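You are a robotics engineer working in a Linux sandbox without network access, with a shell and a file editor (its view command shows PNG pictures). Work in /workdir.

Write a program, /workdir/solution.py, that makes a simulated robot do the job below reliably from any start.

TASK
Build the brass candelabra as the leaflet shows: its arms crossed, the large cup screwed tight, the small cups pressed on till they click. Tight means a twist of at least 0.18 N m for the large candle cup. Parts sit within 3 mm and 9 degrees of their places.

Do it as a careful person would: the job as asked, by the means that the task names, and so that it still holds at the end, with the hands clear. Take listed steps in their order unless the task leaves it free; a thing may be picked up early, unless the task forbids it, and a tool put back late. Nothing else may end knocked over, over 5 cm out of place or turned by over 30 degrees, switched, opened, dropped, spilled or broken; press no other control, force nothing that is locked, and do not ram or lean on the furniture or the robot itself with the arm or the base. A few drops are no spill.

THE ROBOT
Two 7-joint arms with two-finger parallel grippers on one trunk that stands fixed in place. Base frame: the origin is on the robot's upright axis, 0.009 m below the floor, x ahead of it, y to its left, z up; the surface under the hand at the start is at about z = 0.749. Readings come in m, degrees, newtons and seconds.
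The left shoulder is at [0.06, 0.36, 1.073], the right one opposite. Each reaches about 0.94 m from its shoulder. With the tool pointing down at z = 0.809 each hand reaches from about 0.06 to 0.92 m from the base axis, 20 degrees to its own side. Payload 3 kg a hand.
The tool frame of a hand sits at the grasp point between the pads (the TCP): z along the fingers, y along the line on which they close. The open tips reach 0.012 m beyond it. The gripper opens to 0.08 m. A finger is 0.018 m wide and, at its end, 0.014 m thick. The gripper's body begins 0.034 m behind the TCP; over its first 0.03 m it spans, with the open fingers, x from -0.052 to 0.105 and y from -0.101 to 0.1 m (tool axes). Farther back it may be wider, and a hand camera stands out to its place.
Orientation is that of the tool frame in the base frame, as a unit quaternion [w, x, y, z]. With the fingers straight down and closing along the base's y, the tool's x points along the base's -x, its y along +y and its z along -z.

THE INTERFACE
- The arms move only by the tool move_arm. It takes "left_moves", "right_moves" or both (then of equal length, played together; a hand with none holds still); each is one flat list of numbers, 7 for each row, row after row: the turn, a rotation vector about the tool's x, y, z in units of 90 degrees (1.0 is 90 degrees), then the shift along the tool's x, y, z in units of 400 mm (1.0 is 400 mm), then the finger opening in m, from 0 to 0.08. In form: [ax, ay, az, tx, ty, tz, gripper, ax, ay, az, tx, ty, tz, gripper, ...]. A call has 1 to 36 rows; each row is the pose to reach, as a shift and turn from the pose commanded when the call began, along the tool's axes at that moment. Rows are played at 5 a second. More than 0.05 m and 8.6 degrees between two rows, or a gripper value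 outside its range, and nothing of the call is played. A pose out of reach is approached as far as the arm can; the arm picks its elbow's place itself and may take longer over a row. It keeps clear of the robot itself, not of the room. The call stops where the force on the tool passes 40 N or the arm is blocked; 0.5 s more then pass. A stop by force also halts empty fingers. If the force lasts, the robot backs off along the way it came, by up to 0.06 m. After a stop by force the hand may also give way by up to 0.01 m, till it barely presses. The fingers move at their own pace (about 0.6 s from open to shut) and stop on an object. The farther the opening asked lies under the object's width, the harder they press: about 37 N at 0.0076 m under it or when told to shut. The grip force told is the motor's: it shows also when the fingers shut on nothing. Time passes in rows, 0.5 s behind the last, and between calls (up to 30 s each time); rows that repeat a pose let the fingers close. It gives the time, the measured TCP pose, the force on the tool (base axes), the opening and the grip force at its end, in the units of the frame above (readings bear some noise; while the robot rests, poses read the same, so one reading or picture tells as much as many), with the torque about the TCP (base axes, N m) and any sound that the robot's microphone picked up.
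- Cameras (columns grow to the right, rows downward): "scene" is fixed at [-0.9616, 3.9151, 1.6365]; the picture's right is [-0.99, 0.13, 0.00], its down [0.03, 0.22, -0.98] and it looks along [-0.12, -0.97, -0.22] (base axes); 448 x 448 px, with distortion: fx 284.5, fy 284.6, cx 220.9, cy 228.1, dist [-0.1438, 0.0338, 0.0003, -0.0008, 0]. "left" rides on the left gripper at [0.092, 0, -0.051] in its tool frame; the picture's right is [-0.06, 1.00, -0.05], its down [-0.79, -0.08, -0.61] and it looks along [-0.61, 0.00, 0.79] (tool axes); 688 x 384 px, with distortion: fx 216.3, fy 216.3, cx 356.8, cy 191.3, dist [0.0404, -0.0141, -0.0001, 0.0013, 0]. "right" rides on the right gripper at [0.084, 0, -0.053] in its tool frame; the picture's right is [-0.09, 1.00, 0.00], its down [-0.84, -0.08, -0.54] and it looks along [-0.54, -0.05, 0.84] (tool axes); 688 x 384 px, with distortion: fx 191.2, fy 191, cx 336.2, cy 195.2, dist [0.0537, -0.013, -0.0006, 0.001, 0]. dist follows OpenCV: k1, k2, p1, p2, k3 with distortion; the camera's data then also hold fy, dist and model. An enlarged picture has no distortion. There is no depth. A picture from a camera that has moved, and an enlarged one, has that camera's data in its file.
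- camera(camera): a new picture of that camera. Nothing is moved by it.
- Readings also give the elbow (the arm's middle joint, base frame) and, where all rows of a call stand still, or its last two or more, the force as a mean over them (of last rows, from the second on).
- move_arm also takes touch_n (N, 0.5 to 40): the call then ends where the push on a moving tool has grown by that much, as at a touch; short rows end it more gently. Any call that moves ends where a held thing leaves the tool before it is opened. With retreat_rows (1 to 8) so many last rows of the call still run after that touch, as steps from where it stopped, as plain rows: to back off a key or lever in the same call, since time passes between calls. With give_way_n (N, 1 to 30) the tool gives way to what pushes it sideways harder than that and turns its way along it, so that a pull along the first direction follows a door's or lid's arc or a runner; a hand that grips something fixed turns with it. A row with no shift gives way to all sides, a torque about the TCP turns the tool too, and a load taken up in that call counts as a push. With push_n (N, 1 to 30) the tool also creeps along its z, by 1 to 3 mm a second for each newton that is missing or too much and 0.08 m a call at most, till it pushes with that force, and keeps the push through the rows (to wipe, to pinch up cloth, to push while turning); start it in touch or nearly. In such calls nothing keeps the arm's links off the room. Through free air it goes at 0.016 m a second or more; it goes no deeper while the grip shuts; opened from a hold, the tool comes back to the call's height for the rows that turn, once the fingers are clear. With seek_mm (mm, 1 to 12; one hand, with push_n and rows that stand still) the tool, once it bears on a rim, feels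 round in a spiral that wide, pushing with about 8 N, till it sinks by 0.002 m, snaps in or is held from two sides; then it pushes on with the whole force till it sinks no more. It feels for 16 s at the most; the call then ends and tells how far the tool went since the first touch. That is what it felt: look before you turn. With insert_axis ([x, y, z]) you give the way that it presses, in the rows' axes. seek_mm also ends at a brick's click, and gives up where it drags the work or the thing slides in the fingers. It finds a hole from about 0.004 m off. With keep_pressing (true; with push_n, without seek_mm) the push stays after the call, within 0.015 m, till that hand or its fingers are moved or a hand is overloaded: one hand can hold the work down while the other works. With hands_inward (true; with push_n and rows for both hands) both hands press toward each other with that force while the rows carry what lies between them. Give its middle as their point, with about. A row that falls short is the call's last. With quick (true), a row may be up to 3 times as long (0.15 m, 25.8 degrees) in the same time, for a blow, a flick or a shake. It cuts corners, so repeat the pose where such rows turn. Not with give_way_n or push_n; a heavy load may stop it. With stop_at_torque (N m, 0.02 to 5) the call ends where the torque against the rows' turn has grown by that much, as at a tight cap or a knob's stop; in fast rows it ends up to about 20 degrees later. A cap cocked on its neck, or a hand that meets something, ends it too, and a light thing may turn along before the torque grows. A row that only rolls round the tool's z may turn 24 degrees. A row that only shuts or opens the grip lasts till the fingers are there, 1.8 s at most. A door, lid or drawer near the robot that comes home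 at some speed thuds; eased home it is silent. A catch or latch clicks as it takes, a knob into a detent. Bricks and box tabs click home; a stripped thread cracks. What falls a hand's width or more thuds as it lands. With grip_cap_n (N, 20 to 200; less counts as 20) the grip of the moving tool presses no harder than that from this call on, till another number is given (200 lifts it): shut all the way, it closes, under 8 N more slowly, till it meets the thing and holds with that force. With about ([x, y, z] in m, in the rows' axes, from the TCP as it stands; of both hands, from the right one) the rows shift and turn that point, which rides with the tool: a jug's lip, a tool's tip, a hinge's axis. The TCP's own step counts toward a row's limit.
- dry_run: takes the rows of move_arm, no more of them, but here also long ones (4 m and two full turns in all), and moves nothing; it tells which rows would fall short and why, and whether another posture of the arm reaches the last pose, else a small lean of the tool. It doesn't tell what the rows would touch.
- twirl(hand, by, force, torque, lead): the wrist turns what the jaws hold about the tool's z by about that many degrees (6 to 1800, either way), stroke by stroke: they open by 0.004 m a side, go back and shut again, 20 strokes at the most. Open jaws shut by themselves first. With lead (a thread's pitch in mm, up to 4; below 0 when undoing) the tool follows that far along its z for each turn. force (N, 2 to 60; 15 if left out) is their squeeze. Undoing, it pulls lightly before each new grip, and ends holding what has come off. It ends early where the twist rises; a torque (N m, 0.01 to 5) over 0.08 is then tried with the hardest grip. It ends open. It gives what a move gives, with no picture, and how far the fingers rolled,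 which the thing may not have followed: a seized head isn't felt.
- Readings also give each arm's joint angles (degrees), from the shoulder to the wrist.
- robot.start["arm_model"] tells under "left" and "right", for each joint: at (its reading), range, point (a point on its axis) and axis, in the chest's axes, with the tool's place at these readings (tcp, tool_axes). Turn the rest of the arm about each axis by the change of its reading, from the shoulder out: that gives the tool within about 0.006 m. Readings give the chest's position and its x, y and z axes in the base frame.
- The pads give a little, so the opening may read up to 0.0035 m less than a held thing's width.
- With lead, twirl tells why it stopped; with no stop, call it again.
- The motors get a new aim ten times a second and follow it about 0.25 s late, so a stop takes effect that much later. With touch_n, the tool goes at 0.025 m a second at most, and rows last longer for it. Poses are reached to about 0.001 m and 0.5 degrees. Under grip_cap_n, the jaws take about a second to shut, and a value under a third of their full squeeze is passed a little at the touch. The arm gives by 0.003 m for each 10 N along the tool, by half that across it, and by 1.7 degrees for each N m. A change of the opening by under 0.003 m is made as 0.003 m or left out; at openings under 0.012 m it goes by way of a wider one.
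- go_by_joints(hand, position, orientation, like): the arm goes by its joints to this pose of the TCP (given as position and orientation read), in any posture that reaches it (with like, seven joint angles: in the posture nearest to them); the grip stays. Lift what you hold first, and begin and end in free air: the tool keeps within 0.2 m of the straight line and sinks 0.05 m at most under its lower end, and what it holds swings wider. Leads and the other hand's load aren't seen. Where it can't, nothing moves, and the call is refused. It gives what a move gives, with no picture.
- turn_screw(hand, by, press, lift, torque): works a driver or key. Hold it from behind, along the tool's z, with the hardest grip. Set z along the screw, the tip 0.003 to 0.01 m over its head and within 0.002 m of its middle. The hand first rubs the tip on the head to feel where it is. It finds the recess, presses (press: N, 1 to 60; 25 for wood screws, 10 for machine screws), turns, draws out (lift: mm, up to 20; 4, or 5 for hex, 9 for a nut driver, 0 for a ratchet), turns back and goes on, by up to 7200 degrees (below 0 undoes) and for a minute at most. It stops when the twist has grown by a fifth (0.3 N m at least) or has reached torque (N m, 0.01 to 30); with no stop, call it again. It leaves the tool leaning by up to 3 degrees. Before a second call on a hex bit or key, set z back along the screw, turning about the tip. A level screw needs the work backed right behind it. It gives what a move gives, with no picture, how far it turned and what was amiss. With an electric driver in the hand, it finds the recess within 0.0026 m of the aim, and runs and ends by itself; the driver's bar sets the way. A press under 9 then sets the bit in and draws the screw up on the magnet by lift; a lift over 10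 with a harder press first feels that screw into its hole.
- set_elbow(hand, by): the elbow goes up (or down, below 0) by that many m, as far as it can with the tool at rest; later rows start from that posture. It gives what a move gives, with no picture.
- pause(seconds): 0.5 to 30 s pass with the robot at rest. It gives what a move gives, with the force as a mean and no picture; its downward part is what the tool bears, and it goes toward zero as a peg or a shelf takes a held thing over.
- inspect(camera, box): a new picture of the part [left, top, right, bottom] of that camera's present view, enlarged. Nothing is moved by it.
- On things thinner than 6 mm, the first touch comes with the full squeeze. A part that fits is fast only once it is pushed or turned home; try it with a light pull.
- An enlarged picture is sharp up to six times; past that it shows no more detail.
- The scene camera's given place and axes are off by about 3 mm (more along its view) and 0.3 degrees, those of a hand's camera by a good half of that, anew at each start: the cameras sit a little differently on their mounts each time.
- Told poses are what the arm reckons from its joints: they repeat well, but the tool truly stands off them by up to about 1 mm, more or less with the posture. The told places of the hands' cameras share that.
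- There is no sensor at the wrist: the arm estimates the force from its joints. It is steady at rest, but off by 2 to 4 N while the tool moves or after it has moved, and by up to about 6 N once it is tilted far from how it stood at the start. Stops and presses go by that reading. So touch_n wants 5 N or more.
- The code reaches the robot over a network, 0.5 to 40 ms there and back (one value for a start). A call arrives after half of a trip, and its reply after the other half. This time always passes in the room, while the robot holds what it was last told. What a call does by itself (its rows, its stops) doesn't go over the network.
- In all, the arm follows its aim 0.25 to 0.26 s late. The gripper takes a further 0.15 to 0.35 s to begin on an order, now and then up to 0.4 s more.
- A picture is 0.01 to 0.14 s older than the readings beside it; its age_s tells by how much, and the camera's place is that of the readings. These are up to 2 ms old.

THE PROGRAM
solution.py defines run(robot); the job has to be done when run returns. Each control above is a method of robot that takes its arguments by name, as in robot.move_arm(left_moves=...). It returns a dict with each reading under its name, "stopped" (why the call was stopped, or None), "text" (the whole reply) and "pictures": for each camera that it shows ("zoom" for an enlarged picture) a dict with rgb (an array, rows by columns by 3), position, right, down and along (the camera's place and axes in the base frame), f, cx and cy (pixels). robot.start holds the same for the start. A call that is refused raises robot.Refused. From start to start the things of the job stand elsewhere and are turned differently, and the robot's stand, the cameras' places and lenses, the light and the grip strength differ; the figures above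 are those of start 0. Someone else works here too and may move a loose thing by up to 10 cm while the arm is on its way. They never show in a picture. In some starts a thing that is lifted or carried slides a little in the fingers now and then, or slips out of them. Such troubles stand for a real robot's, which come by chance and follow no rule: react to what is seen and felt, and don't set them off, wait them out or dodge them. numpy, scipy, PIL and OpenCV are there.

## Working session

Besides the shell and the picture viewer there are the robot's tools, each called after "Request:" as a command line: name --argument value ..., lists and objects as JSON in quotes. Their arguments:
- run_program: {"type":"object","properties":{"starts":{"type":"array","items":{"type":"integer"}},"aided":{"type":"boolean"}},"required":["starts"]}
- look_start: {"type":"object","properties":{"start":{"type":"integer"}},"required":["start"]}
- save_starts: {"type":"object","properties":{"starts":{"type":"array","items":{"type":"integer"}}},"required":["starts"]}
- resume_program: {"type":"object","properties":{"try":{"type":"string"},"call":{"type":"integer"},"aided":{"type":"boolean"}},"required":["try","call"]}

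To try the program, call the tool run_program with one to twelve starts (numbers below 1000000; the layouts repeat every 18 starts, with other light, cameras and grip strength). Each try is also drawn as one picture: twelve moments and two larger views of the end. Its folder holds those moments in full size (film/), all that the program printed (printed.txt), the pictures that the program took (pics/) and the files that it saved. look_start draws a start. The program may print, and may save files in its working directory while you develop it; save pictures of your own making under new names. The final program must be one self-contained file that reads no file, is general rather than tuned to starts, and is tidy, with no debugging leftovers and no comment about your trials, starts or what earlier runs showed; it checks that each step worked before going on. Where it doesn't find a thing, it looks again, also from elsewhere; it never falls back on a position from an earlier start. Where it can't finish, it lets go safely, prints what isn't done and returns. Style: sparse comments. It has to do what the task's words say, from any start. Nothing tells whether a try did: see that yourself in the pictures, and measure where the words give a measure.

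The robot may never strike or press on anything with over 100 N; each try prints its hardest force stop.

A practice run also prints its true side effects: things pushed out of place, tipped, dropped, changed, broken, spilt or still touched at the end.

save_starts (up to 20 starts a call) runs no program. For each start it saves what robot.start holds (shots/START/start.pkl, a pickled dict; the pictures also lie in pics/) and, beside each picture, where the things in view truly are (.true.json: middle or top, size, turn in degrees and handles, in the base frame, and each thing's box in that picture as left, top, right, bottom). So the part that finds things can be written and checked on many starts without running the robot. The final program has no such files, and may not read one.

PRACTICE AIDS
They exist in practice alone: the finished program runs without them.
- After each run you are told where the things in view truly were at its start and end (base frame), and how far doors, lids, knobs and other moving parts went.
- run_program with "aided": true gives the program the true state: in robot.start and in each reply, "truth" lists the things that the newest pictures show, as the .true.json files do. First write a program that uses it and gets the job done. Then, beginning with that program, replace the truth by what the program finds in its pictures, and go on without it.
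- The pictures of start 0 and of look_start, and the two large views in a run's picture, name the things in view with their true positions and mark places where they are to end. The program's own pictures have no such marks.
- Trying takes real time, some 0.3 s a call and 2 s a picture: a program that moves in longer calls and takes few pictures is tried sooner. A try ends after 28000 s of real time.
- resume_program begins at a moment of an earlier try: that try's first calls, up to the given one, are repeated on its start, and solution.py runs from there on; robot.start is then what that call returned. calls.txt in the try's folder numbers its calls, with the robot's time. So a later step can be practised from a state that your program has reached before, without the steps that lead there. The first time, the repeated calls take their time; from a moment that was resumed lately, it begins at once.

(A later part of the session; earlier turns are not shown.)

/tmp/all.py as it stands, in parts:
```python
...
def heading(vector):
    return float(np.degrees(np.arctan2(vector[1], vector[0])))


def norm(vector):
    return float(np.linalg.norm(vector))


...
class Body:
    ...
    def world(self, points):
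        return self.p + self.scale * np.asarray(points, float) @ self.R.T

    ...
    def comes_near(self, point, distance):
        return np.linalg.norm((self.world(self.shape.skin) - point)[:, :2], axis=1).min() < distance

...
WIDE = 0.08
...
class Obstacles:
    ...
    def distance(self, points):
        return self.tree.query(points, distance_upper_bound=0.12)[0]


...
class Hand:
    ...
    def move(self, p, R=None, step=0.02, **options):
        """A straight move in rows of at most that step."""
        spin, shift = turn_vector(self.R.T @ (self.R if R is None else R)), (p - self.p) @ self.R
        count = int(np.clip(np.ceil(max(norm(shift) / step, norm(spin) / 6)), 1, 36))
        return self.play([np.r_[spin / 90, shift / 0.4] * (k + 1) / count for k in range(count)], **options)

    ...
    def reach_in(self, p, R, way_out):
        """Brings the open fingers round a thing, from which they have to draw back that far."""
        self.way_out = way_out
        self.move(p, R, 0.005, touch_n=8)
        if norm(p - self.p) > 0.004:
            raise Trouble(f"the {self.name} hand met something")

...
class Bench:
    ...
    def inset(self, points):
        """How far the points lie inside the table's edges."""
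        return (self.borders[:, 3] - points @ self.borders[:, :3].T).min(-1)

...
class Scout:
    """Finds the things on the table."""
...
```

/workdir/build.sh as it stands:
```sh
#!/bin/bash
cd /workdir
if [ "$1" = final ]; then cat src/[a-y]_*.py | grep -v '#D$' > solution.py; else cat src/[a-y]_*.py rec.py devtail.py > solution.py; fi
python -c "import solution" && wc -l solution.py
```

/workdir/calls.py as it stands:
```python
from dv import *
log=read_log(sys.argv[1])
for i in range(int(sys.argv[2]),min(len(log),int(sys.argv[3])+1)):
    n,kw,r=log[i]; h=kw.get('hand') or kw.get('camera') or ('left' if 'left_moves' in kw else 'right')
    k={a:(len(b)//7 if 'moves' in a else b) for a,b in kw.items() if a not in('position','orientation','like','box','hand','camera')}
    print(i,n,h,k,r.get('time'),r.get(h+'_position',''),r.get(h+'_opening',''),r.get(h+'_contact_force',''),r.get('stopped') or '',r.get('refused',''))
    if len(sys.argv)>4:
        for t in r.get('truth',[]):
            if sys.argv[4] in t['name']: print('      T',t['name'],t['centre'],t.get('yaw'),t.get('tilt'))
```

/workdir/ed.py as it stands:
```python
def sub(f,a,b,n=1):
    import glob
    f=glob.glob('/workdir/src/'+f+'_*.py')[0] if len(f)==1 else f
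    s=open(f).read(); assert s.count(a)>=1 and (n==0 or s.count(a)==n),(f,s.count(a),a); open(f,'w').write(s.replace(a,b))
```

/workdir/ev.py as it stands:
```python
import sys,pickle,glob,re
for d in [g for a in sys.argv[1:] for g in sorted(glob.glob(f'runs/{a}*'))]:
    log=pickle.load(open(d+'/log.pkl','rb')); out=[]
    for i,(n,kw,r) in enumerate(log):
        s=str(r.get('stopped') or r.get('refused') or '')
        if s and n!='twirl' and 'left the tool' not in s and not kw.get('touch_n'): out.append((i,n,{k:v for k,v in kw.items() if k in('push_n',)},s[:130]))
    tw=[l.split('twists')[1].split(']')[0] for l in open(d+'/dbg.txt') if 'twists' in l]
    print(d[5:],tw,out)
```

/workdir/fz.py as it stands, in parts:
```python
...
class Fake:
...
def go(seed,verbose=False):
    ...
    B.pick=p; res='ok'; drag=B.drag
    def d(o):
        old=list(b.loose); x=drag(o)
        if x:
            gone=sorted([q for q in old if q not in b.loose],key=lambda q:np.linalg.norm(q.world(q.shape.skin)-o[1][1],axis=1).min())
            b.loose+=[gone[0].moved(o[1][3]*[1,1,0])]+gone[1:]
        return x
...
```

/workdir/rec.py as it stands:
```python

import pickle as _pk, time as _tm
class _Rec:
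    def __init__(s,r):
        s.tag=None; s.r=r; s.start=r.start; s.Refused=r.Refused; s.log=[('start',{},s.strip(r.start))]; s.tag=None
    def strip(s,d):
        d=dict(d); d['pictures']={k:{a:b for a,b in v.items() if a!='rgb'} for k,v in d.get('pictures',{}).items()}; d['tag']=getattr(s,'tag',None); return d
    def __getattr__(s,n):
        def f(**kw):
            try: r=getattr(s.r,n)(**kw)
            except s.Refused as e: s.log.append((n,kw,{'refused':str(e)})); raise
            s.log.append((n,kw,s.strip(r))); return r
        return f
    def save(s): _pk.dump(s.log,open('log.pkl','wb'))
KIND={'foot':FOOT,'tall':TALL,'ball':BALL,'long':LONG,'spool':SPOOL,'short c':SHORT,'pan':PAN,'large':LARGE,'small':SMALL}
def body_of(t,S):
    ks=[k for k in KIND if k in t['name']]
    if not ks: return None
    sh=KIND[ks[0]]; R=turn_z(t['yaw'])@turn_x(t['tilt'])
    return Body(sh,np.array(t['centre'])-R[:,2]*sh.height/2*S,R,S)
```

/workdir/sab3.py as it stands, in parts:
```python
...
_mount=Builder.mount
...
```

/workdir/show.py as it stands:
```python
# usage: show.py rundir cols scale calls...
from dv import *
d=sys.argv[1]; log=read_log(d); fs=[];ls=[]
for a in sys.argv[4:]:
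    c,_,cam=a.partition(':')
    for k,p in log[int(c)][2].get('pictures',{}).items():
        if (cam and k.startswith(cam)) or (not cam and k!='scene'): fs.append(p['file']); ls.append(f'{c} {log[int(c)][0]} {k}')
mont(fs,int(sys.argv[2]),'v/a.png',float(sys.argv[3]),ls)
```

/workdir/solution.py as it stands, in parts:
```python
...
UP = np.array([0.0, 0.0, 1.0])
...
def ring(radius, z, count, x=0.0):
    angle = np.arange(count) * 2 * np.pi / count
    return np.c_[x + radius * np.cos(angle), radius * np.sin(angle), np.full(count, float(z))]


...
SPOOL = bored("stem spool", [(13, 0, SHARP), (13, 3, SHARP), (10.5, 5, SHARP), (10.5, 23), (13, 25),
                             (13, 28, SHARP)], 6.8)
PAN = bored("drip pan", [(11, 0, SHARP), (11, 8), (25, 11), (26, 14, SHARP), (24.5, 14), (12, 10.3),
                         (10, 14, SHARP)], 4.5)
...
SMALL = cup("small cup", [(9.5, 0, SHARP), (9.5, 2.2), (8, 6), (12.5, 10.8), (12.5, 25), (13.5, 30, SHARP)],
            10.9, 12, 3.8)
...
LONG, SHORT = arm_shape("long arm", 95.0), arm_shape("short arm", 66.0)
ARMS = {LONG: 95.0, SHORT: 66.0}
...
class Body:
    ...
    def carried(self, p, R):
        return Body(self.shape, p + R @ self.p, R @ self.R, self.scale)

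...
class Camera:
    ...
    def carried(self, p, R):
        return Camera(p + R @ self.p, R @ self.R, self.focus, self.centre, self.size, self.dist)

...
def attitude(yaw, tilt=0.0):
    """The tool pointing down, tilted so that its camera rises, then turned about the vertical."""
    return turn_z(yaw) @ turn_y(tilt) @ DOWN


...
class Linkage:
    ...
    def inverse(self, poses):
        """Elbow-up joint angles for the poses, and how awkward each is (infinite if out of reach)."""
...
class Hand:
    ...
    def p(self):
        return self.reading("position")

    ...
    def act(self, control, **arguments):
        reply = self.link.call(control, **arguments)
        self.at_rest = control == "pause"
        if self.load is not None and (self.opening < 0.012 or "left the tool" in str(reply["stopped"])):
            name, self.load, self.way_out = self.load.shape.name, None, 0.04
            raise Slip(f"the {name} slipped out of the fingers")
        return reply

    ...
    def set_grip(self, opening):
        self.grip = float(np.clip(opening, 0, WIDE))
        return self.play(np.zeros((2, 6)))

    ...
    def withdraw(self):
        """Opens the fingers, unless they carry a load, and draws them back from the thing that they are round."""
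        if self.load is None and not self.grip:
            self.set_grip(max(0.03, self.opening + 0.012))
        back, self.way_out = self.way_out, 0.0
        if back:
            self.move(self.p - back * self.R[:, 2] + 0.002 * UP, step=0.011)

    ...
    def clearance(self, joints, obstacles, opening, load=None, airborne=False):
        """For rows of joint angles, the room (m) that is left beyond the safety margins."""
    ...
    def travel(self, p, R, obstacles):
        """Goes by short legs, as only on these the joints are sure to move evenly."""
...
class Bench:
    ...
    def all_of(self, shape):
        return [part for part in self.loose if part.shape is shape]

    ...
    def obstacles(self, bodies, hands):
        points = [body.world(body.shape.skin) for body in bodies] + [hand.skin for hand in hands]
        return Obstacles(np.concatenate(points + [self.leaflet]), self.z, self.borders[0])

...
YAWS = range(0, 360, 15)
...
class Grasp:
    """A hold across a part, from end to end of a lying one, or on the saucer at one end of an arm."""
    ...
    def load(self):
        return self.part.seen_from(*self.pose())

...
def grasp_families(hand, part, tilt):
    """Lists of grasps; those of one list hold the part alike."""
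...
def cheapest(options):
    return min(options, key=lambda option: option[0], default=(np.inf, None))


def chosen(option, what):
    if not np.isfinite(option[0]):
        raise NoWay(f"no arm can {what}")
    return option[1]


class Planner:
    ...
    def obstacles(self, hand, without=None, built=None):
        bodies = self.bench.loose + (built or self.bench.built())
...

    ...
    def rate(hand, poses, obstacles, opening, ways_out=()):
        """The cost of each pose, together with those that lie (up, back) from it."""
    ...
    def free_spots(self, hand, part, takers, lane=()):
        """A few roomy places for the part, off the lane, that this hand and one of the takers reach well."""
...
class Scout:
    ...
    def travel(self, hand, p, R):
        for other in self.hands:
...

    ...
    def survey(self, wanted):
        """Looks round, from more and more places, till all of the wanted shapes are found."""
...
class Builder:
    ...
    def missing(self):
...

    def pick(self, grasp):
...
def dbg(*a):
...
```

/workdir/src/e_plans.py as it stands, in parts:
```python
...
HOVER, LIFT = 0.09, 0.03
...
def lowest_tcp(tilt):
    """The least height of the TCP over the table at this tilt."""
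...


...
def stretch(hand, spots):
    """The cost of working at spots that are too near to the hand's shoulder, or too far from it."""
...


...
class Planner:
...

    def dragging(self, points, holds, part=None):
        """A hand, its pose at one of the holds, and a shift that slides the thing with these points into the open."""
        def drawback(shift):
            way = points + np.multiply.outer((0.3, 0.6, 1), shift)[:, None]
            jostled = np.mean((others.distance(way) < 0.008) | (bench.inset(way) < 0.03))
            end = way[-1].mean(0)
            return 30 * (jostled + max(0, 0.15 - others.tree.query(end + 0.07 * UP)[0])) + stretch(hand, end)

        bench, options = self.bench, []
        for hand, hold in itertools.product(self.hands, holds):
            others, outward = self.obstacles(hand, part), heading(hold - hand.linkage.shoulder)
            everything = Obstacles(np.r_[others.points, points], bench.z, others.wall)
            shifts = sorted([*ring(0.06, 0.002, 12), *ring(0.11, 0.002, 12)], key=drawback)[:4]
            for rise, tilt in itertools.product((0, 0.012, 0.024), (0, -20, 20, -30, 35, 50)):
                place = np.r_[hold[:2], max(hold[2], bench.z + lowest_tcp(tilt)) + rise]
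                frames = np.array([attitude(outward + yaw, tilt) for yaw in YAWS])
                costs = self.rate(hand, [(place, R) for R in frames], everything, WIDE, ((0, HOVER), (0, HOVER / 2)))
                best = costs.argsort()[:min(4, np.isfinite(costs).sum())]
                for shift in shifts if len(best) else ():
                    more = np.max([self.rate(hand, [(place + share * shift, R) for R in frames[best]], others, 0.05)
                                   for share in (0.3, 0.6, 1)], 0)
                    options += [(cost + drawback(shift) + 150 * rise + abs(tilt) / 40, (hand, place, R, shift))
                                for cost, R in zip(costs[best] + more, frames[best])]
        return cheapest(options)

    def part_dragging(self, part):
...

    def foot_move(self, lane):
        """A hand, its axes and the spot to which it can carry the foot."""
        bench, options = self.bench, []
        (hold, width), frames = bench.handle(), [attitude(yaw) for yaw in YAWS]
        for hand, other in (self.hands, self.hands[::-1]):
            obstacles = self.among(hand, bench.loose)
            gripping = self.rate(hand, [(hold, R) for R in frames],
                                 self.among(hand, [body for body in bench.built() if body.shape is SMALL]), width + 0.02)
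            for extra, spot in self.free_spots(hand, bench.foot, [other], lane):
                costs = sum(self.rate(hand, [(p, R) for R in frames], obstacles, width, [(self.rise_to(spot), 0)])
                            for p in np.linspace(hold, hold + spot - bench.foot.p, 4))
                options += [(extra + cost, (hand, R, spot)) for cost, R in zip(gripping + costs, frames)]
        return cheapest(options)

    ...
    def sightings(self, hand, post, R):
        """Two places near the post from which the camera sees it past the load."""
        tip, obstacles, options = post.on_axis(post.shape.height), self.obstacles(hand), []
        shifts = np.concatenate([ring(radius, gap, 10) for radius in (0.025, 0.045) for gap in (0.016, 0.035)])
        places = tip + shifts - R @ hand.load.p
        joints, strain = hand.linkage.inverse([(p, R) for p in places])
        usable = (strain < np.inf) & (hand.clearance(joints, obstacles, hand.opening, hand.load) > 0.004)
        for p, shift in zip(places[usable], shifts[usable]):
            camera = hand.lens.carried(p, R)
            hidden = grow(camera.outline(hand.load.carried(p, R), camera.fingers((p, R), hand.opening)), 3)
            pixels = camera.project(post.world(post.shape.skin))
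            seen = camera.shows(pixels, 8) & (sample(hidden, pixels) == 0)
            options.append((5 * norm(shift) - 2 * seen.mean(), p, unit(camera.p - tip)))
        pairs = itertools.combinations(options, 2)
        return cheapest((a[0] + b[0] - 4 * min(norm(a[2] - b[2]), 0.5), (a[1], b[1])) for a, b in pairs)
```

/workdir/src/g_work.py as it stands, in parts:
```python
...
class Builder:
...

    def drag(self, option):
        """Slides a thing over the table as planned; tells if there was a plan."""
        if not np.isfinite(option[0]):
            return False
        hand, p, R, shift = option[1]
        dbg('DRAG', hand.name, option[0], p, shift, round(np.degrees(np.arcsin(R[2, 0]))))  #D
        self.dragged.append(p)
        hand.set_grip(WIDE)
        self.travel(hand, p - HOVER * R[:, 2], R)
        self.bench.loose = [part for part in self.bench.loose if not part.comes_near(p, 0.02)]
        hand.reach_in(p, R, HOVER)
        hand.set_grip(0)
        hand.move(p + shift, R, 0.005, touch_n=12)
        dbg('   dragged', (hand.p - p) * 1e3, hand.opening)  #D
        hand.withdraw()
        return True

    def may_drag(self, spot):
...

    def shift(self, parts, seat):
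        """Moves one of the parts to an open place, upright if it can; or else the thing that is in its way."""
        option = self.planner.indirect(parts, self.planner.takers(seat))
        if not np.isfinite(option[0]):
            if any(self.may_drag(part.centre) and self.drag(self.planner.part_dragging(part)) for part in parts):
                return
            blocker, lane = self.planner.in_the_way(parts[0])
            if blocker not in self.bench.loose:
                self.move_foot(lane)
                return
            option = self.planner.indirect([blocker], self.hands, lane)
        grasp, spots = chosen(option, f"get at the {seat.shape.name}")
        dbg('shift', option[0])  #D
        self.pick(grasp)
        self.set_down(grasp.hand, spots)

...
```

```bash
cd /workdir && cat sab3.py | head -30; cat > sab4.py <<'E'

# dev only: put parts down in awkward poses, to exercise the recovery
import random as _rnd
_S={}; _mount=Builder.mount
def _drop(B,h,poses,what):
    ob=B.planner.obstacles(h); c=B.planner.rate(h,poses,ob,0.07)
    J,_=h.linkage.inverse(poses); c=c+np.where(h.clearance(J,ob,h.opening,h.load,True)>0.002,0,np.inf)+np.array([30*p[2]+_rnd.random() for p,R in poses])
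    B.travel(h,*chosen(cheapest(zip(c,poses)),'sab'))
    dbg('SABOTAGE',what,h.load.carried(h.p,h.R).centre,h.load.carried(h.p,h.R).tilt); h.load=None; h.set_grip(h.opening+0.015); h.act('pause',seconds=1); h.way_out=0.04; h.withdraw()
def _m(B):
    b=B.bench; sh=B.missing()[0]; P=B.planner
    if sh in _S or sh not in (LONG,SHORT,PAN,SMALL,SPOOL): return _mount(B)
    B.scout.survey(B.missing()); part=b.all_of(sh)[0]
    mode=_rnd.choice({LONG:['foot','foot','over'],SHORT:['foot','leaf','over'],PAN:['leaf','over','foot'],SMALL:['foot'],SPOOL:['foot','none']}[sh])
    if mode=='none': _S[sh]=1; return
    if mode=='over':
        gs=[[Grasp(h,part,y,t,e)] for h in B.hands for y in (90,270) for e in (1,-1) for t in (-45,-35)] if sh in ARMS else [[Grasp(h,part,y,-30) for y in YAWS] for h in B.hands]
    else: gs=[f for h in B.hands for t in (0,20,-20,30) for f in grasp_families(h,part,t)]
    _S[sh]=1; g=chosen(cheapest(map(P.best_grasp,gs)),'sab'); h=g.hand
    if mode=='over' and sh in ARMS: g.point=(g.point[0],0,30)
    B.pick(g); L=h.load
    if mode=='over': poses=[(s+z*UP-attitude(y,t)@L.centre,attitude(y,t)) for _,s in P.free_spots(h,L.carried(h.p,h.R),[h]) for y in YAWS for z in (0.07,0.1,0.13) for t in [88]]
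    else:
        if mode=='foot': S=[b.foot.p+r for z in (0.045,0.06,0.08) for r in ring(0.085 if sh in ARMS else 0.048,z,12)]
        else: low=b.leaflet[np.abs(b.leaflet[:,2]-b.z-0.02)<0.007]; low=low[low[:,0]<low[:,0].min()+0.04]; low=np.array([low[low[:,1]==y][0] for y in np.unique(low[:,1])])[2:-2:3]; S=[q+[dx,0,z] for q in low for dx,z in((-0.01,0.05),(0,0.08),(0,0.12))]
        poses=[(s-attitude(y,g.tilt+t)@L.centre,attitude(y,g.tilt+t)) for s in S for y in YAWS for t in (0,25,-25)]
    _drop(B,h,poses,sh.name+' '+mode)
Builder.mount=_m
E
./build.sh && cat sab4.py >> solution.py && python -c "import solution"
```

```text
# dev only: turn parts over before the build, with the program's own grasps
_step=Builder.step; _todo=[]; _n=[0]
def _sab(self):
    if self.foot_known and not _n[0]:
        _n[0]=1; _todo.extend([[(LONG,76),(SHORT,76),(PAN,95)],[(LONG,76),(LONG,158),(SHORT,76),(SHORT,158)],[(TALL,98),(TALL,180),(PAN,95),(SMALL,89),(SMALL,180),(LARGE,180)]][{3:0,8:1,11:2}[min((3,8,11),key=lambda k:abs({3:.714,8:.522,11:.644}[k]-self.bench.foot.p[0]))]])
    if self.foot_known and _todo:
        b=self.bench; self.free_hands(); self.scout.survey(self.missing()); shape,want=_todo.pop(0); part=max(b.all_of(shape),key=lambda p:p.tilt); dbg('SABOTAGE',shape.name,want)
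        opts=[]
        for hand in self.hands:
            spots=list(self.planner.free_spots(hand,part,[hand]))[:3]; ob=self.planner.obstacles(hand,part)
            for t in (-35,-30,-20,45,52,60):
                fams=grasp_families(hand,part,t)
                if shape in ARMS and not part.lying:
                    fams=[[Grasp(hand,part,y,t,e)] for y in (90,270) for e in (1,-1)]
                    for g, in fams: g.point=(g.point[0],0,28); g.width=40*part.scale; g.opening=g.width+0.01
                if shape is TALL and not part.lying:
                    for g in sum(fams,[]): g.point=(0,0,36); g.width=0.031
                if shape in (LARGE,SMALL) and part.lying:
                    for g in sum(fams,[]): g.point=(0,0,14+4*(shape is LARGE))
                for fam in fams:
                    c,g=self.planner.best_grasp(fam)
                    if not np.isfinite(c): continue
                    for u in TILTS:
                        body=g.load.carried(np.zeros(3),attitude(0,u)); fall=max(0.001,lowest_tcp(u)+body.lowest)
                        if abs(body.tilt-want)<(12 if shape is not PAN else 2) and fall<0.02:
                            poses=[(s-R@g.load.centre*[1,1,0]+(fall-body.lowest)*UP,R) for _,s in spots for R in [attitude(y,u) for y in YAWS]]
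                            opts+=[(c+k+abs(body.tilt-want)/5+fall*100,(g,p)) for k,p in zip(self.planner.rate(hand,poses,ob,0.06,((0.04,0),(0,0.06))),poses)]
        g,(p,R)=chosen(cheapest(opts),'sab'); hand=g.hand; self.pick(g)
        self.travel(hand,p+0.04*UP,R); hand.move(p,R,0.004,touch_n=8); hand.let_go(); return
2117 solution.py
```

Request:
run_program --starts '[0,2,5,15]' --aided true

```text
start 0: the program ran to its end; ended at 1363 s after 790 calls; force stops 0; side effects: none; picture: runs/028_start0/film.png
truly, at the start (base frame, m): tall stem piece middle [0.795, 0.15, 0.781], turned -1.0 degrees; copper-banded stem ball middle [0.494, -0.164, 0.762], turned 162.0 degrees; long candelabra arm middle [0.736, -0.415, 0.768], turned 101.0 degrees; short stem spool middle [0.548, -0.29, 0.764], turned -101.0 degrees; short candelabra arm middle [0.746, 0.342, 0.768], turned -109.0 degrees; drip pan middle [0.55, 0.057, 0.757], turned -128.0 degrees; large candle cup middle [0.63, -0.119, 0.765], turned -10.0 degrees; small candle cup middle [0.484, 0.09, 0.762], turned -128.0 degrees; small candle cup middle [0.715, -0.226, 0.762], turned 44.0 degrees; small candle cup middle [0.505, -0.025, 0.762], turned -104.0 degrees; small candle cup middle [0.807, 0.093, 0.762], turned 118.0 degrees; candelabra foot middle [0.66, -0.011, 0.857], turned -87.0 degrees; candelabra leaflet middle [0.953, -0.398, 0.878], turned -108.0 degrees
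truly, at the end (base frame, m): tall stem piece middle [0.659, -0.009, 0.814], turned -132.0 degrees; copper-banded stem ball middle [0.659, -0.009, 0.858], turned -158.0 degrees; long candelabra arm middle [0.66, -0.01, 0.889], turned 92.0 degrees; small candle cup middle [0.656, 0.089, 0.916], turned 146.0 degrees; small candle cup middle [0.663, -0.109, 0.916], turned -64.0 degrees; small candle cup middle [0.729, -0.007, 0.964], turned -158.0 degrees
['111 DRAG left 10.52 [0.8053 0.0920 0.787', '129 DRAG left 11.34 [0.8053 0.1000 0.789', '143 DRAG left 10.58 [0.8074 0.0910 0.787', '469 no arm can sab', '571 no arm can sab']

start 2: the program ran to its end; ended at 1524 s after 912 calls; force stops 0; side effects: none; picture: runs/028_start2/film.png
truly, at the start (base frame, m): tall stem piece middle [0.597, 0.115, 0.769], turned -110.0 degrees; copper-banded stem ball middle [0.498, 0.038, 0.751], turned 111.0 degrees; long candelabra arm middle [0.577, 0.322, 0.757], turned -81.0 degrees; short stem spool middle [0.73, 0.273, 0.753], turned -110.0 degrees; short candelabra arm middle [0.662, -0.099, 0.756], turned -89.0 degrees; drip pan middle [0.819, 0.178, 0.746], turned -90.0 degrees; large candle cup middle [0.553, -0.239, 0.753], turned 121.0 degrees; small candle cup middle [0.643, -0.225, 0.751], turned -117.0 degrees; small candle cup middle [0.466, 0.145, 0.751], turned 40.0 degrees; small candle cup middle [0.719, 0.17, 0.751], turned -49.0 degrees; small candle cup middle [0.466, -0.075, 0.751], turned 26.0 degrees; candelabra foot middle [0.694, 0.068, 0.84], turned -106.0 degrees; candelabra leaflet middle [0.871, -0.235, 0.863], turned -108.0 degrees
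truly, at the end (base frame, m): tall stem piece middle [0.695, 0.068, 0.8], turned 76.0 degrees; copper-banded stem ball middle [0.695, 0.069, 0.841], turned 74.0 degrees; long candelabra arm middle [0.695, 0.069, 0.87], turned 73.0 degrees; short stem spool middle [0.695, 0.069, 0.884], turned -61.0 degrees; short candelabra arm middle [0.695, 0.069, 0.915], turned 163.0 degrees; small candle cup middle [0.667, -0.02, 0.895], turned -58.0 degrees; small candle cup middle [0.756, 0.05, 0.94], turned 135.0 degrees
['123 tall stem piece slipped', '305 stem spool slipped', '345 stem spool slipped', '402 no arm can sab', '425 rod is not where it was', '661 small cup slipped', '739 small cup slipped']

start 5: the program ran to its end; ended at 1241 s after 763 calls; force stops 0; side effects: none; picture: runs/028_start5/film.png
truly, at the start (base frame, m): tall stem piece middle [0.482, -0.005, 0.773], turned -48.0 degrees; copper-banded stem ball middle [0.616, -0.402, 0.756], turned 91.0 degrees; long candelabra arm middle [0.508, 0.33, 0.762], turned 119.0 degrees; short stem spool middle [0.555, -0.073, 0.758], turned 51.0 degrees; short candelabra arm middle [0.483, -0.176, 0.762], turned 1.0 degrees; drip pan middle [0.829, 0.101, 0.752], turned -170.0 degrees; large candle cup middle [0.678, -0.174, 0.759], turned -107.0 degrees; small candle cup middle [0.76, 0.133, 0.757], turned -157.0 degrees; small candle cup middle [0.666, 0.184, 0.757], turned -14.0 degrees; small candle cup middle [0.507, 0.173, 0.757], turned 45.0 degrees; small candle cup middle [0.655, -0.039, 0.757], turned 19.0 degrees; candelabra foot middle [0.668, 0.081, 0.84], turned -139.0 degrees
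truly, at the end (base frame, m): tall stem piece middle [0.668, 0.081, 0.802], turned -71.0 degrees; copper-banded stem ball middle [0.668, 0.081, 0.841], turned -164.0 degrees; long candelabra arm middle [0.668, 0.082, 0.869], turned 131.0 degrees; small candle cup middle [0.61, 0.148, 0.892], turned -101.0 degrees; small candle cup middle [0.725, 0.015, 0.892], turned -60.0 degrees
['386 DRAG right 2.135 [0.7704 -0.3070 0.7', '462 no arm can sab', '585 no arm can sab']

start 15: the program ran to its end; ended at 1090 s after 675 calls; force stops 0; side effects: none; picture: runs/028_start15/film.png
truly, at the start (base frame, m): tall stem piece middle [0.755, 0.198, 0.762], turned 79.0 degrees; copper-banded stem ball middle [0.623, 0.23, 0.745], turned -23.0 degrees; long candelabra arm middle [0.451, -0.122, 0.75], turned -7.0 degrees; short stem spool middle [0.568, -0.067, 0.747], turned -9.0 degrees; short candelabra arm middle [0.361, 0.082, 0.75], turned -87.0 degrees; drip pan middle [0.738, 0.273, 0.74], turned 116.0 degrees; large candle cup middle [0.56, 0.187, 0.747], turned 162.0 degrees; small candle cup middle [0.603, -0.272, 0.748], turned 137.0 degrees; small candle cup middle [0.385, -0.235, 0.748], turned 59.0 degrees; small candle cup middle [0.517, -0.011, 0.748], turned -21.0 degrees; small candle cup middle [0.44, 0.288, 0.748], turned -42.0 degrees; candelabra foot middle [0.604, 0.086, 0.833], turned -58.0 degrees; candelabra leaflet middle [0.779, -0.157, 0.856], turned -95.0 degrees
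truly, at the end (base frame, m): tall stem piece middle [0.604, 0.088, 0.793], turned -67.0 degrees; copper-banded stem ball middle [0.605, 0.088, 0.834], turned -111.0 degrees; long candelabra arm middle [0.605, 0.088, 0.863], turned -59.0 degrees; short stem spool middle [0.604, 0.088, 0.877], turned -7.0 degrees; short candelabra arm middle [0.604, 0.088, 0.908], turned 31.0 degrees; large candle cup middle [0.604, 0.088, 0.941], turned -72.0 degrees; small candle cup middle [0.556, 0.167, 0.888], turned 34.0 degrees; small candle cup middle [0.653, 0.009, 0.888], turned 33.0 degrees
['171 long arm is no longer where it was', '180 DRAG left 1.089 [0.4793 -0.1994 0.76', '282 DRAG right 4.615 [0.6624 -0.2496 0.7', '299 DRAG right 0.3065 [0.6040 -0.1556 0.', '383 fingers missed drip pan', '416 drip pan is not as it seemed', '523 no arm can sab']
```

```bash
cd /workdir && for s in 0 2 5 15; do echo == $s; grep "SABOTAGE\|TROUBLE\|DRAG\|dragged\|PONDER\|shift\|MOVE" runs/028_start$s/dbg.txt | grep -v "can sab\|slipped" | cut -c1-130 | head -30; done; python ev.py 028 | cut -c1-160 | head
```

```text
== 0
89 105 shift 1.731
111 143 DRAG left 10.52 [0.8053 0.0920 0.7872] [-0.10 0.05 0.00] 0
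121 168    dragged [-95.95 54.83 1.50] 0
129 179 DRAG left 11.34 [0.8053 0.1000 0.7896] [-0.05 -0.03 0.00] -20
135 197    dragged [-51.51 -30.29 1.85] 0
143 207 DRAG left 10.58 [0.8074 0.0910 0.7872] [-0.10 0.05 0.00] 0
149 226    dragged [-95.87 54.23 1.90] 0
157 236 shift 0.2045
176 266 shift 7.679
272 408 SABOTAGE long arm foot [0.6604 -0.0965 0.8295] 24.86
316 459   PONDER [0.5690 -0.0090 0.7642] 6 long arm [0.6404 -0.0857 0.7697] 13 0.6037
316 459 shift 1.734
409 603 SABOTAGE short arm foot [0.5856 -0.0538 0.8092] 25.41
419 614 shift 1.578
577 961 shift 0.7452
627 1054 shift 0.8047
680 1160 shift 1.195
735 1275 shift 1.854
== 2
86 99 shift 7.741
131 171 shift 2.767
236 321 SABOTAGE long arm over [0.6000 0.5100 0.8390] 122.9
245 331 shift 1.483
313 421 shift 7.284
331 458 shift 0.7625
352 489 shift 2.81
425 596 TROUBLE the rod is not where it was
508 736 SABOTAGE drip pan foot [0.6534 0.0910 0.7997] 25.14
519 752 shift 3.122
568 818 shift 2.712
670 1073 shift 0.7562
727 1177 shift 0.9318
746 1234 shift 1.012
804 1346 shift 1.334
855 1431 shift 2.688
== 5
87 102 shift 1.094
106 136 shift 7.372
123 169 shift 2.312
148 216 shift 1.897
249 372 SABOTAGE long arm foot [0.7107 0.1548 0.8041] 25.15
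258 384 shift 3.458
353 514 SABOTAGE short arm leaf [0.8283 -0.3359 0.8479] 25.28
386 554   PONDER [0.7648 -0.3050 0.7592] 4 short arm [0.8142 -0.3342 0.7928] 50 0.5898
386 554 DRAG right 2.135 [0.7704 -0.3070 0.7606] [-0.10 -0.05 0.00] -20
391 578    dragged [-93.73 -54.99 3.21] 0.0191
402 592 shift 1.269
495 722 shift 1.141
658 1063 shift 0.712
707 1145 shift 0.7374
== 15
88 101 shift 1.772
171 233 TROUBLE the long arm is no longer where it was
180 240 DRAG left 1.089 [0.4793 -0.1994 0.7603] [0.11 0.00 0.00] 0
189 277    dragged [110.53 0.33 2.34] 0.0375
270 386 SABOTAGE short arm leaf [0.6957 -0.1446 0.8358] 25.25
282 398 DRAG right 4.615 [0.6624 -0.2496 0.7723] [-0.05 0.10 0.00] 0
288 420    dragged [-54.52 94.84 1.04] 0.0375
299 430 DRAG right 0.3065 [0.6040 -0.1556 0.7603] [-0.10 -0.05 0.00] 0
305 457    dragged [-94.88 -55.42 3.04] 0.038
360 534 SABOTAGE drip pan over [0.5197 0.4898 0.8348] 118.2
371 545 shift 1.763
383 565 TROUBLE the fingers missed the drip pan
391 574 shift 1.777
416 617 TROUBLE the drip pan is not as it seemed
028_start0 [] []
028_start15 [] []
028_start2 [] []
028_start5 [] []
```

```bash
cd /workdir && awk '$1>=360 && $1<=440' runs/028_start15/dbg.txt | cut -c1-140 | head -30; echo; awk '$1>=400 && $1<=470' runs/028_start2/dbg.txt | cut -c1-140 | head -24; awk '$1>=236 && $1<=262' runs/028_start2/dbg.txt | cut -c1-140 | head -8
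```

```text
360 534 SABOTAGE drip pan over [0.5197 0.4898 0.8348] 118.2
369 545   see [0.5354 0.5239 0.7500] [('drip pan', 180, 0.8), ('drip pan', 0, 0.49)]
370 545   see [0.7223 -0.5416 0.7500] []
371 545   see [0.3401 -0.5055 0.7500] []
371 545 MOUNT drip pan inf
371 545 shift 1.763
371 545 pick drip pan left [0.5376 0.5352 0.7418] 180 yaw 335.2 tilt 60
376 555   see [0.3671 0.4940 0.7500] []
377 555    fit [0.54 2.03 -1.49] 0.8536 -1.495
380 560    fit [-0.18 -0.01 -0.34] 0.8302 -1.838
382 563    grip 0 0.02132 [0.56 -0.17 1.82]
383 565 TROUBLE the fingers missed the drip pan
389 574   see [0.5390 0.5245 0.7500] [('drip pan', 180, 0.79), ('drip pan', 0, 0.5)]
390 574   see [0.7442 -0.5435 0.7500] []
391 574   see [0.3403 -0.5056 0.7500] []
391 574 MOUNT drip pan inf
391 574 shift 1.777
391 574 pick drip pan left [0.5413 0.5355 0.7418] 180 yaw 65.04 tilt 60
397 586    fit [0.54 2.48 -1.46] 0.8389 -1.456
400 592    fit [-0.15 -0.05 -0.31] 0.8373 -1.769
402 595    grip 0.0193 0.02132 [0.45 -0.25 -0.05]
407 604    load [-0.15 0.16 0.11] [-0.72 -0.06 0.00] 0.8036 0 0
408 608    set -30 -1.805 89.56 [0.10 -1.80 6.80]
410 611 MOUNT drip pan 0.01862
410 611 pick drip pan left [0.5464 0.5330 0.7418] 0 yaw 214.5 tilt 0
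415 617   see [0.5239 0.5544 0.7500] []
416 617    fit [1.20 -2.10 2.02] 0.2589 2.023
416 617 TROUBLE the drip pan is not as it seemed
422 624   see [0.5382 0.5347 0.7500] [('drip pan', 0, 0.65), ('drip pan', 180, 0.37)]
423 624   see [0.7152 -0.5406 0.7500] []

402 562    seen [-0.0156 0.4761 0.7996] [-0.02 -0.12 0.00] 0.8265
402 562 TROUBLE no arm can sab
402 562 MOUNT short arm 1.769
402 562 pick short arm right [0.6619 -0.0998 0.7578] 0 yaw 180 tilt -10
410 573    fit [0.44 1.27 -1.54] 0.7333 -1.538
413 578    fit [0.23 -0.05 -0.03] 0.7651 -1.571
415 582    grip 0.0242 0.02342 [0.46 0.64 -0.61]
416 583       route 4 0.02 [0.02 0.02] 95
425 596    load [-0.21 -0.66 -0.34] [0.10 0.08 0.08] 0.7897 0 0
425 596    sight [0.00 0.00 0.00] 0
425 596 TROUBLE the rod is not where it was
428 603    load [1.60 0.29 5.16] [-0.34 0.11 0.07] 0.8002 0.006 0
429 607    set -10 -1.496 0.2763 [-0.50 -1.00 1.50]
447 633 disc [0.6954 0.0666 0.7408] 0.0009604 0.696
456 647 arm [0.6934 0.0675 0.8534] 0.7053 73.63
456 647 MOUNT short arm 0.8312
456 647 pick short arm right [0.6000 -0.3902 0.7578] 0 yaw 0 tilt 0
464 662    fit [-0.47 -0.96 -0.96] 0.7181 -0.9553
467 667    fit [0.01 0.13 -0.44] 0.8013 -1.395
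469 670    grip 0.0242 0.02342 [-0.16 -0.28 -0.08]
236 321 SABOTAGE long arm over [0.6000 0.5100 0.8390] 122.9
245 331   see [0.5807 0.5201 0.7552] [('long arm', 74, 0.71), ('stem ball', 90, 0.34)]
245 331 MOUNT long arm inf
245 331 shift 1.483
245 331 pick long arm left [0.5828 0.5184 0.7565] 74 yaw 270 tilt 60
250 337    fit [0.28 1.40 -0.73] 0.6937 -0.5928
253 342    fit [0.41 0.13 -0.53] 0.7081 -1.105
255 346    grip 0.0383 0.03904 [-0.68 0.03 -0.16]
```

```bash
cd /workdir && python calls.py runs/028_start2 416 426 | cut -c1-150; python show.py runs/028_start2 2 0.8 421 424 425
```

```text
416 move_arm right {'right_moves': 4} 583.2 [0.6627, -0.0985, 0.7832] 0.0242 [-0.3, 0.4, -2.0]  
417 go_by_joints right {} 587.3 [0.7279, -0.211, 0.9407] 0.0242 [1.3, 0.6, -1.9]  
418 go_by_joints right {} 588.3 [0.713, -0.0981, 1.0408] 0.0242 [0.5, -0.1, -1.1]  
419 go_by_joints right {} 592.0 [0.7151, 0.0827, 0.9719] 0.0242 [0.5, 0.2, -1.8]  
420 pause right {'seconds': 0.5} 593.1 [0.7152, 0.0823, 0.972] 0.0242 [0.6, 0.2, -1.9]  
421 inspect right {} None     
422 move_arm right {'right_moves': 8} 595.2 [0.6581, 0.0414, 0.9719] 0.0242 [0.2, 0.3, -2.1]  
423 pause right {'seconds': 0.5} 596.3 [0.6582, 0.0416, 0.9719] 0.0242 [0.1, 0.4, -2.0]  
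424 inspect right {} None     
425 inspect right {} None     
426 go_by_joints right {} 602.2 [0.5992, -0.3902, 0.7958] 0.0242 [0.1, 0.5, -1.0]  
```

View /workdir/v/a.png

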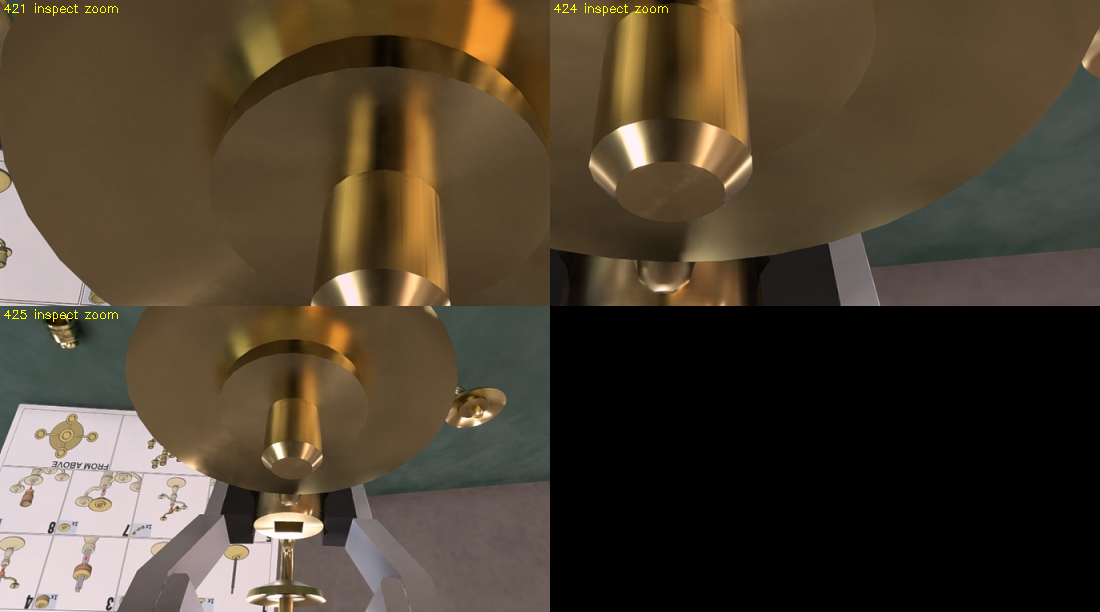

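```bash
cd /workdir && python - <<'E'
from ed import sub
sub('e','for radius in (0.025, 0.045) for gap','for radius in (0.025, 0.045, 0.085) for gap')
s=open('src/e_plans.py').read()
a=s.index('    def dragging('); b=s.index('    def foot_move(')
s=s[:a]+'''    def dragging(self, part):
        """A hand, its pose for a pinch anywhere on the part, and a shift that slides the part into the open."""
        def drawback(shift):
            way = points + np.multiply.outer((0.3, 0.6, 1), shift)[:, None]
            jostled = np.mean((others.distance(way) < 0.008) | (bench.inset(way) < 0.03))
            end = way[-1].mean(0)
            return 30 * (jostled + max(0, 0.15 - others.tree.query(end + 0.07 * UP)[0])) + stretch(hand, end)

        bench, points, options = self.bench, part.world(part.shape.skin), []
        saucers = [part.world((end * ARMS[part.shape], 0, 26)) for end in (1, -1)] if part.shape in ARMS else []
        for hand, hold in itertools.product(self.hands, [*saucers, part.centre]):
            others, everything = self.obstacles(hand, part), self.obstacles(hand)
            shifts = sorted([*ring(0.06, 0.002, 12), *ring(0.11, 0.002, 12)], key=drawback)[:4]
            top = points[np.linalg.norm((points - hold)[:, :2], axis=1) < 0.02, 2].max()
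            for rise, tilt in itertools.product((0, 0.008, 0.016), (0, -20, 20, -30, 35, 50, 60)):
                place = np.r_[hold[:2], max(hold[2], bench.z + lowest_tcp(tilt)) + rise]
                if place[2] > top + 0.005:
                    continue
                frames = np.array([attitude(heading(hold - hand.linkage.shoulder) + yaw, tilt) for yaw in YAWS])
                costs = self.rate(hand, [(place, R) for R in frames], everything, WIDE, ((0, HOVER), (0, HOVER / 2)))
                best = costs.argsort()[:min(4, np.isfinite(costs).sum())]
                for shift in shifts if len(best) else ():
                    more = np.max([self.rate(hand, [(place + share * shift, R) for R in frames[best]], others, 0.05)
                                   for share in (0.3, 0.6, 1)], 0)
                    options += [(cost + drawback(shift) + 150 * rise + abs(tilt) / 40, (hand, place, R, shift))
                                for cost, R in zip(costs[best] + more, frames[best])]
        return cheapest(options)

'''+s[b:]
open('src/e_plans.py','w').write(s)
s=open('src/g_work.py').read()
a=s.index('    def drag('); b=s.index('    def shift(')
s=s[:a]+'''    def drag(self, part):
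        """Slides the part over the table into the open; tells if there was a way to try that."""
        cost, plan = self.planner.dragging(part)
        if not np.isfinite(cost) or sum(norm(part.centre - spot) < 0.02 for spot in self.dragged) > 1:
            return False
        hand, p, R, shift = plan
        dbg('DRAG', part.shape.name, hand.name, cost, p, shift, round(np.degrees(np.arcsin(R[2, 0]))))  #D
        self.dragged.append(part.centre)
        hand.set_grip(WIDE)
        self.travel(hand, p - HOVER * R[:, 2], R)
        self.bench.loose = [other for other in self.bench.loose if not other.comes_near(p, 0.02)]
        hand.reach_in(p, R, HOVER)
        hand.set_grip(0)
        hand.move(p + shift, R, 0.005, touch_n=12)
        dbg('   dragged', (hand.p - p) * 1e3, hand.opening)  #D
        hand.withdraw()
        return True

'''+s[b:]
open('src/g_work.py','w').write(s)
sub('g','if any(self.may_drag(part.centre) and self.drag(self.planner.part_dragging(part)) for part in parts):','if any(map(self.drag, parts)):')
sub('g','self.drag(self.planner.part_dragging(part))','self.drag(part)')
sub('e','''            others, everything = self.obstacles(hand, part), self.obstacles(hand)
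''','''            others = self.obstacles(hand, part)
            everything = Obstacles(np.r_[others.points, points], bench.z, others.wall)
''')
sub('fz.py','''    def d(o):
        old=list(b.loose); x=drag(o)
''','''    def d(part):
        old=list(b.loose); o=B.planner.dragging(part); x=drag(part)
''')
E
awk '$1>=100 && $1<=176' runs/028_start0/dbg.txt | grep -v " see \|  fit" | cut -c1-140 | head -14; tail -5 fz.py; timeout 560 python fz.py 100:124
```

```text
102 128    grip 0.0305 0.03141 [0.51 -0.46 0.27]
108 136    load [0.07 0.57 -0.07] [0.21 0.32 -0.00] 0.6997 0 0
109 140    set 60 0.746 9.699 [2.10 -0.70 -1.20]
111 143 DRAG left 10.52 [0.8053 0.0920 0.7872] [-0.10 0.05 0.00] 0
121 168    dragged [-95.95 54.83 1.50] 0
129 179 DRAG left 11.34 [0.8053 0.1000 0.7896] [-0.05 -0.03 0.00] -20
135 197    dragged [-51.51 -30.29 1.85] 0
143 207 DRAG left 10.58 [0.8074 0.0910 0.7872] [-0.10 0.05 0.00] 0
149 226    dragged [-95.87 54.23 1.90] 0
157 236 shift 0.2045
157 236 pick tall stem piece left [0.7943 0.1487 0.7806] 0 yaw 298.9 tilt 0
168 253    grip 0.0269 0.02722 [-0.47 0.87 0.02]
173 259    load [-0.19 -0.13 -0.53] [-0.11 -0.01 -0.00] 0.7463 0 0
174 263    set 0 -0.2174 0.3998 [-2.80 0.30 -1.30]
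if __name__=='__main__':
    from multiprocessing import Pool
    seeds=[s for a in sys.argv[1:] for s in (range(*map(int,a.split(':'))) if ':' in a else [int(a)])]
    with Pool(2,maxtasksperchild=5) as P:
        for o in P.imap(go,seeds): print(o,flush=True)
100 ok picks 22 foot 1 {} [] 137s
101 ok picks 15 foot 0 {} [] 32s
102 ok picks 17 foot 0 {} [] 71s
103 ok picks 22 foot 0 {} ['short 9'] 102s
104 ok picks 15 foot 0 {} [] 41s
105 ok picks 13 foot 0 {} [] 28s
106 ok picks 22 foot 0 {} [] 148s
107 ok picks 14 foot 0 {} [] 44s
108 ok picks 15 foot 0 {} [] 50s
109 ok picks 14 foot 0 {} [] 37s
110 ok picks 13 foot 0 {} [] 33s
111 ok picks 14 foot 0 {} [] 35s
112 ok picks 24 foot 0 {} [] 165s
113 ok picks 21 foot 0 {} [] 152s
```

```bash
cd /workdir && pkill -f fz.py; cp -r src bak/src_029
./build.sh
```

```text
2115 solution.py
```

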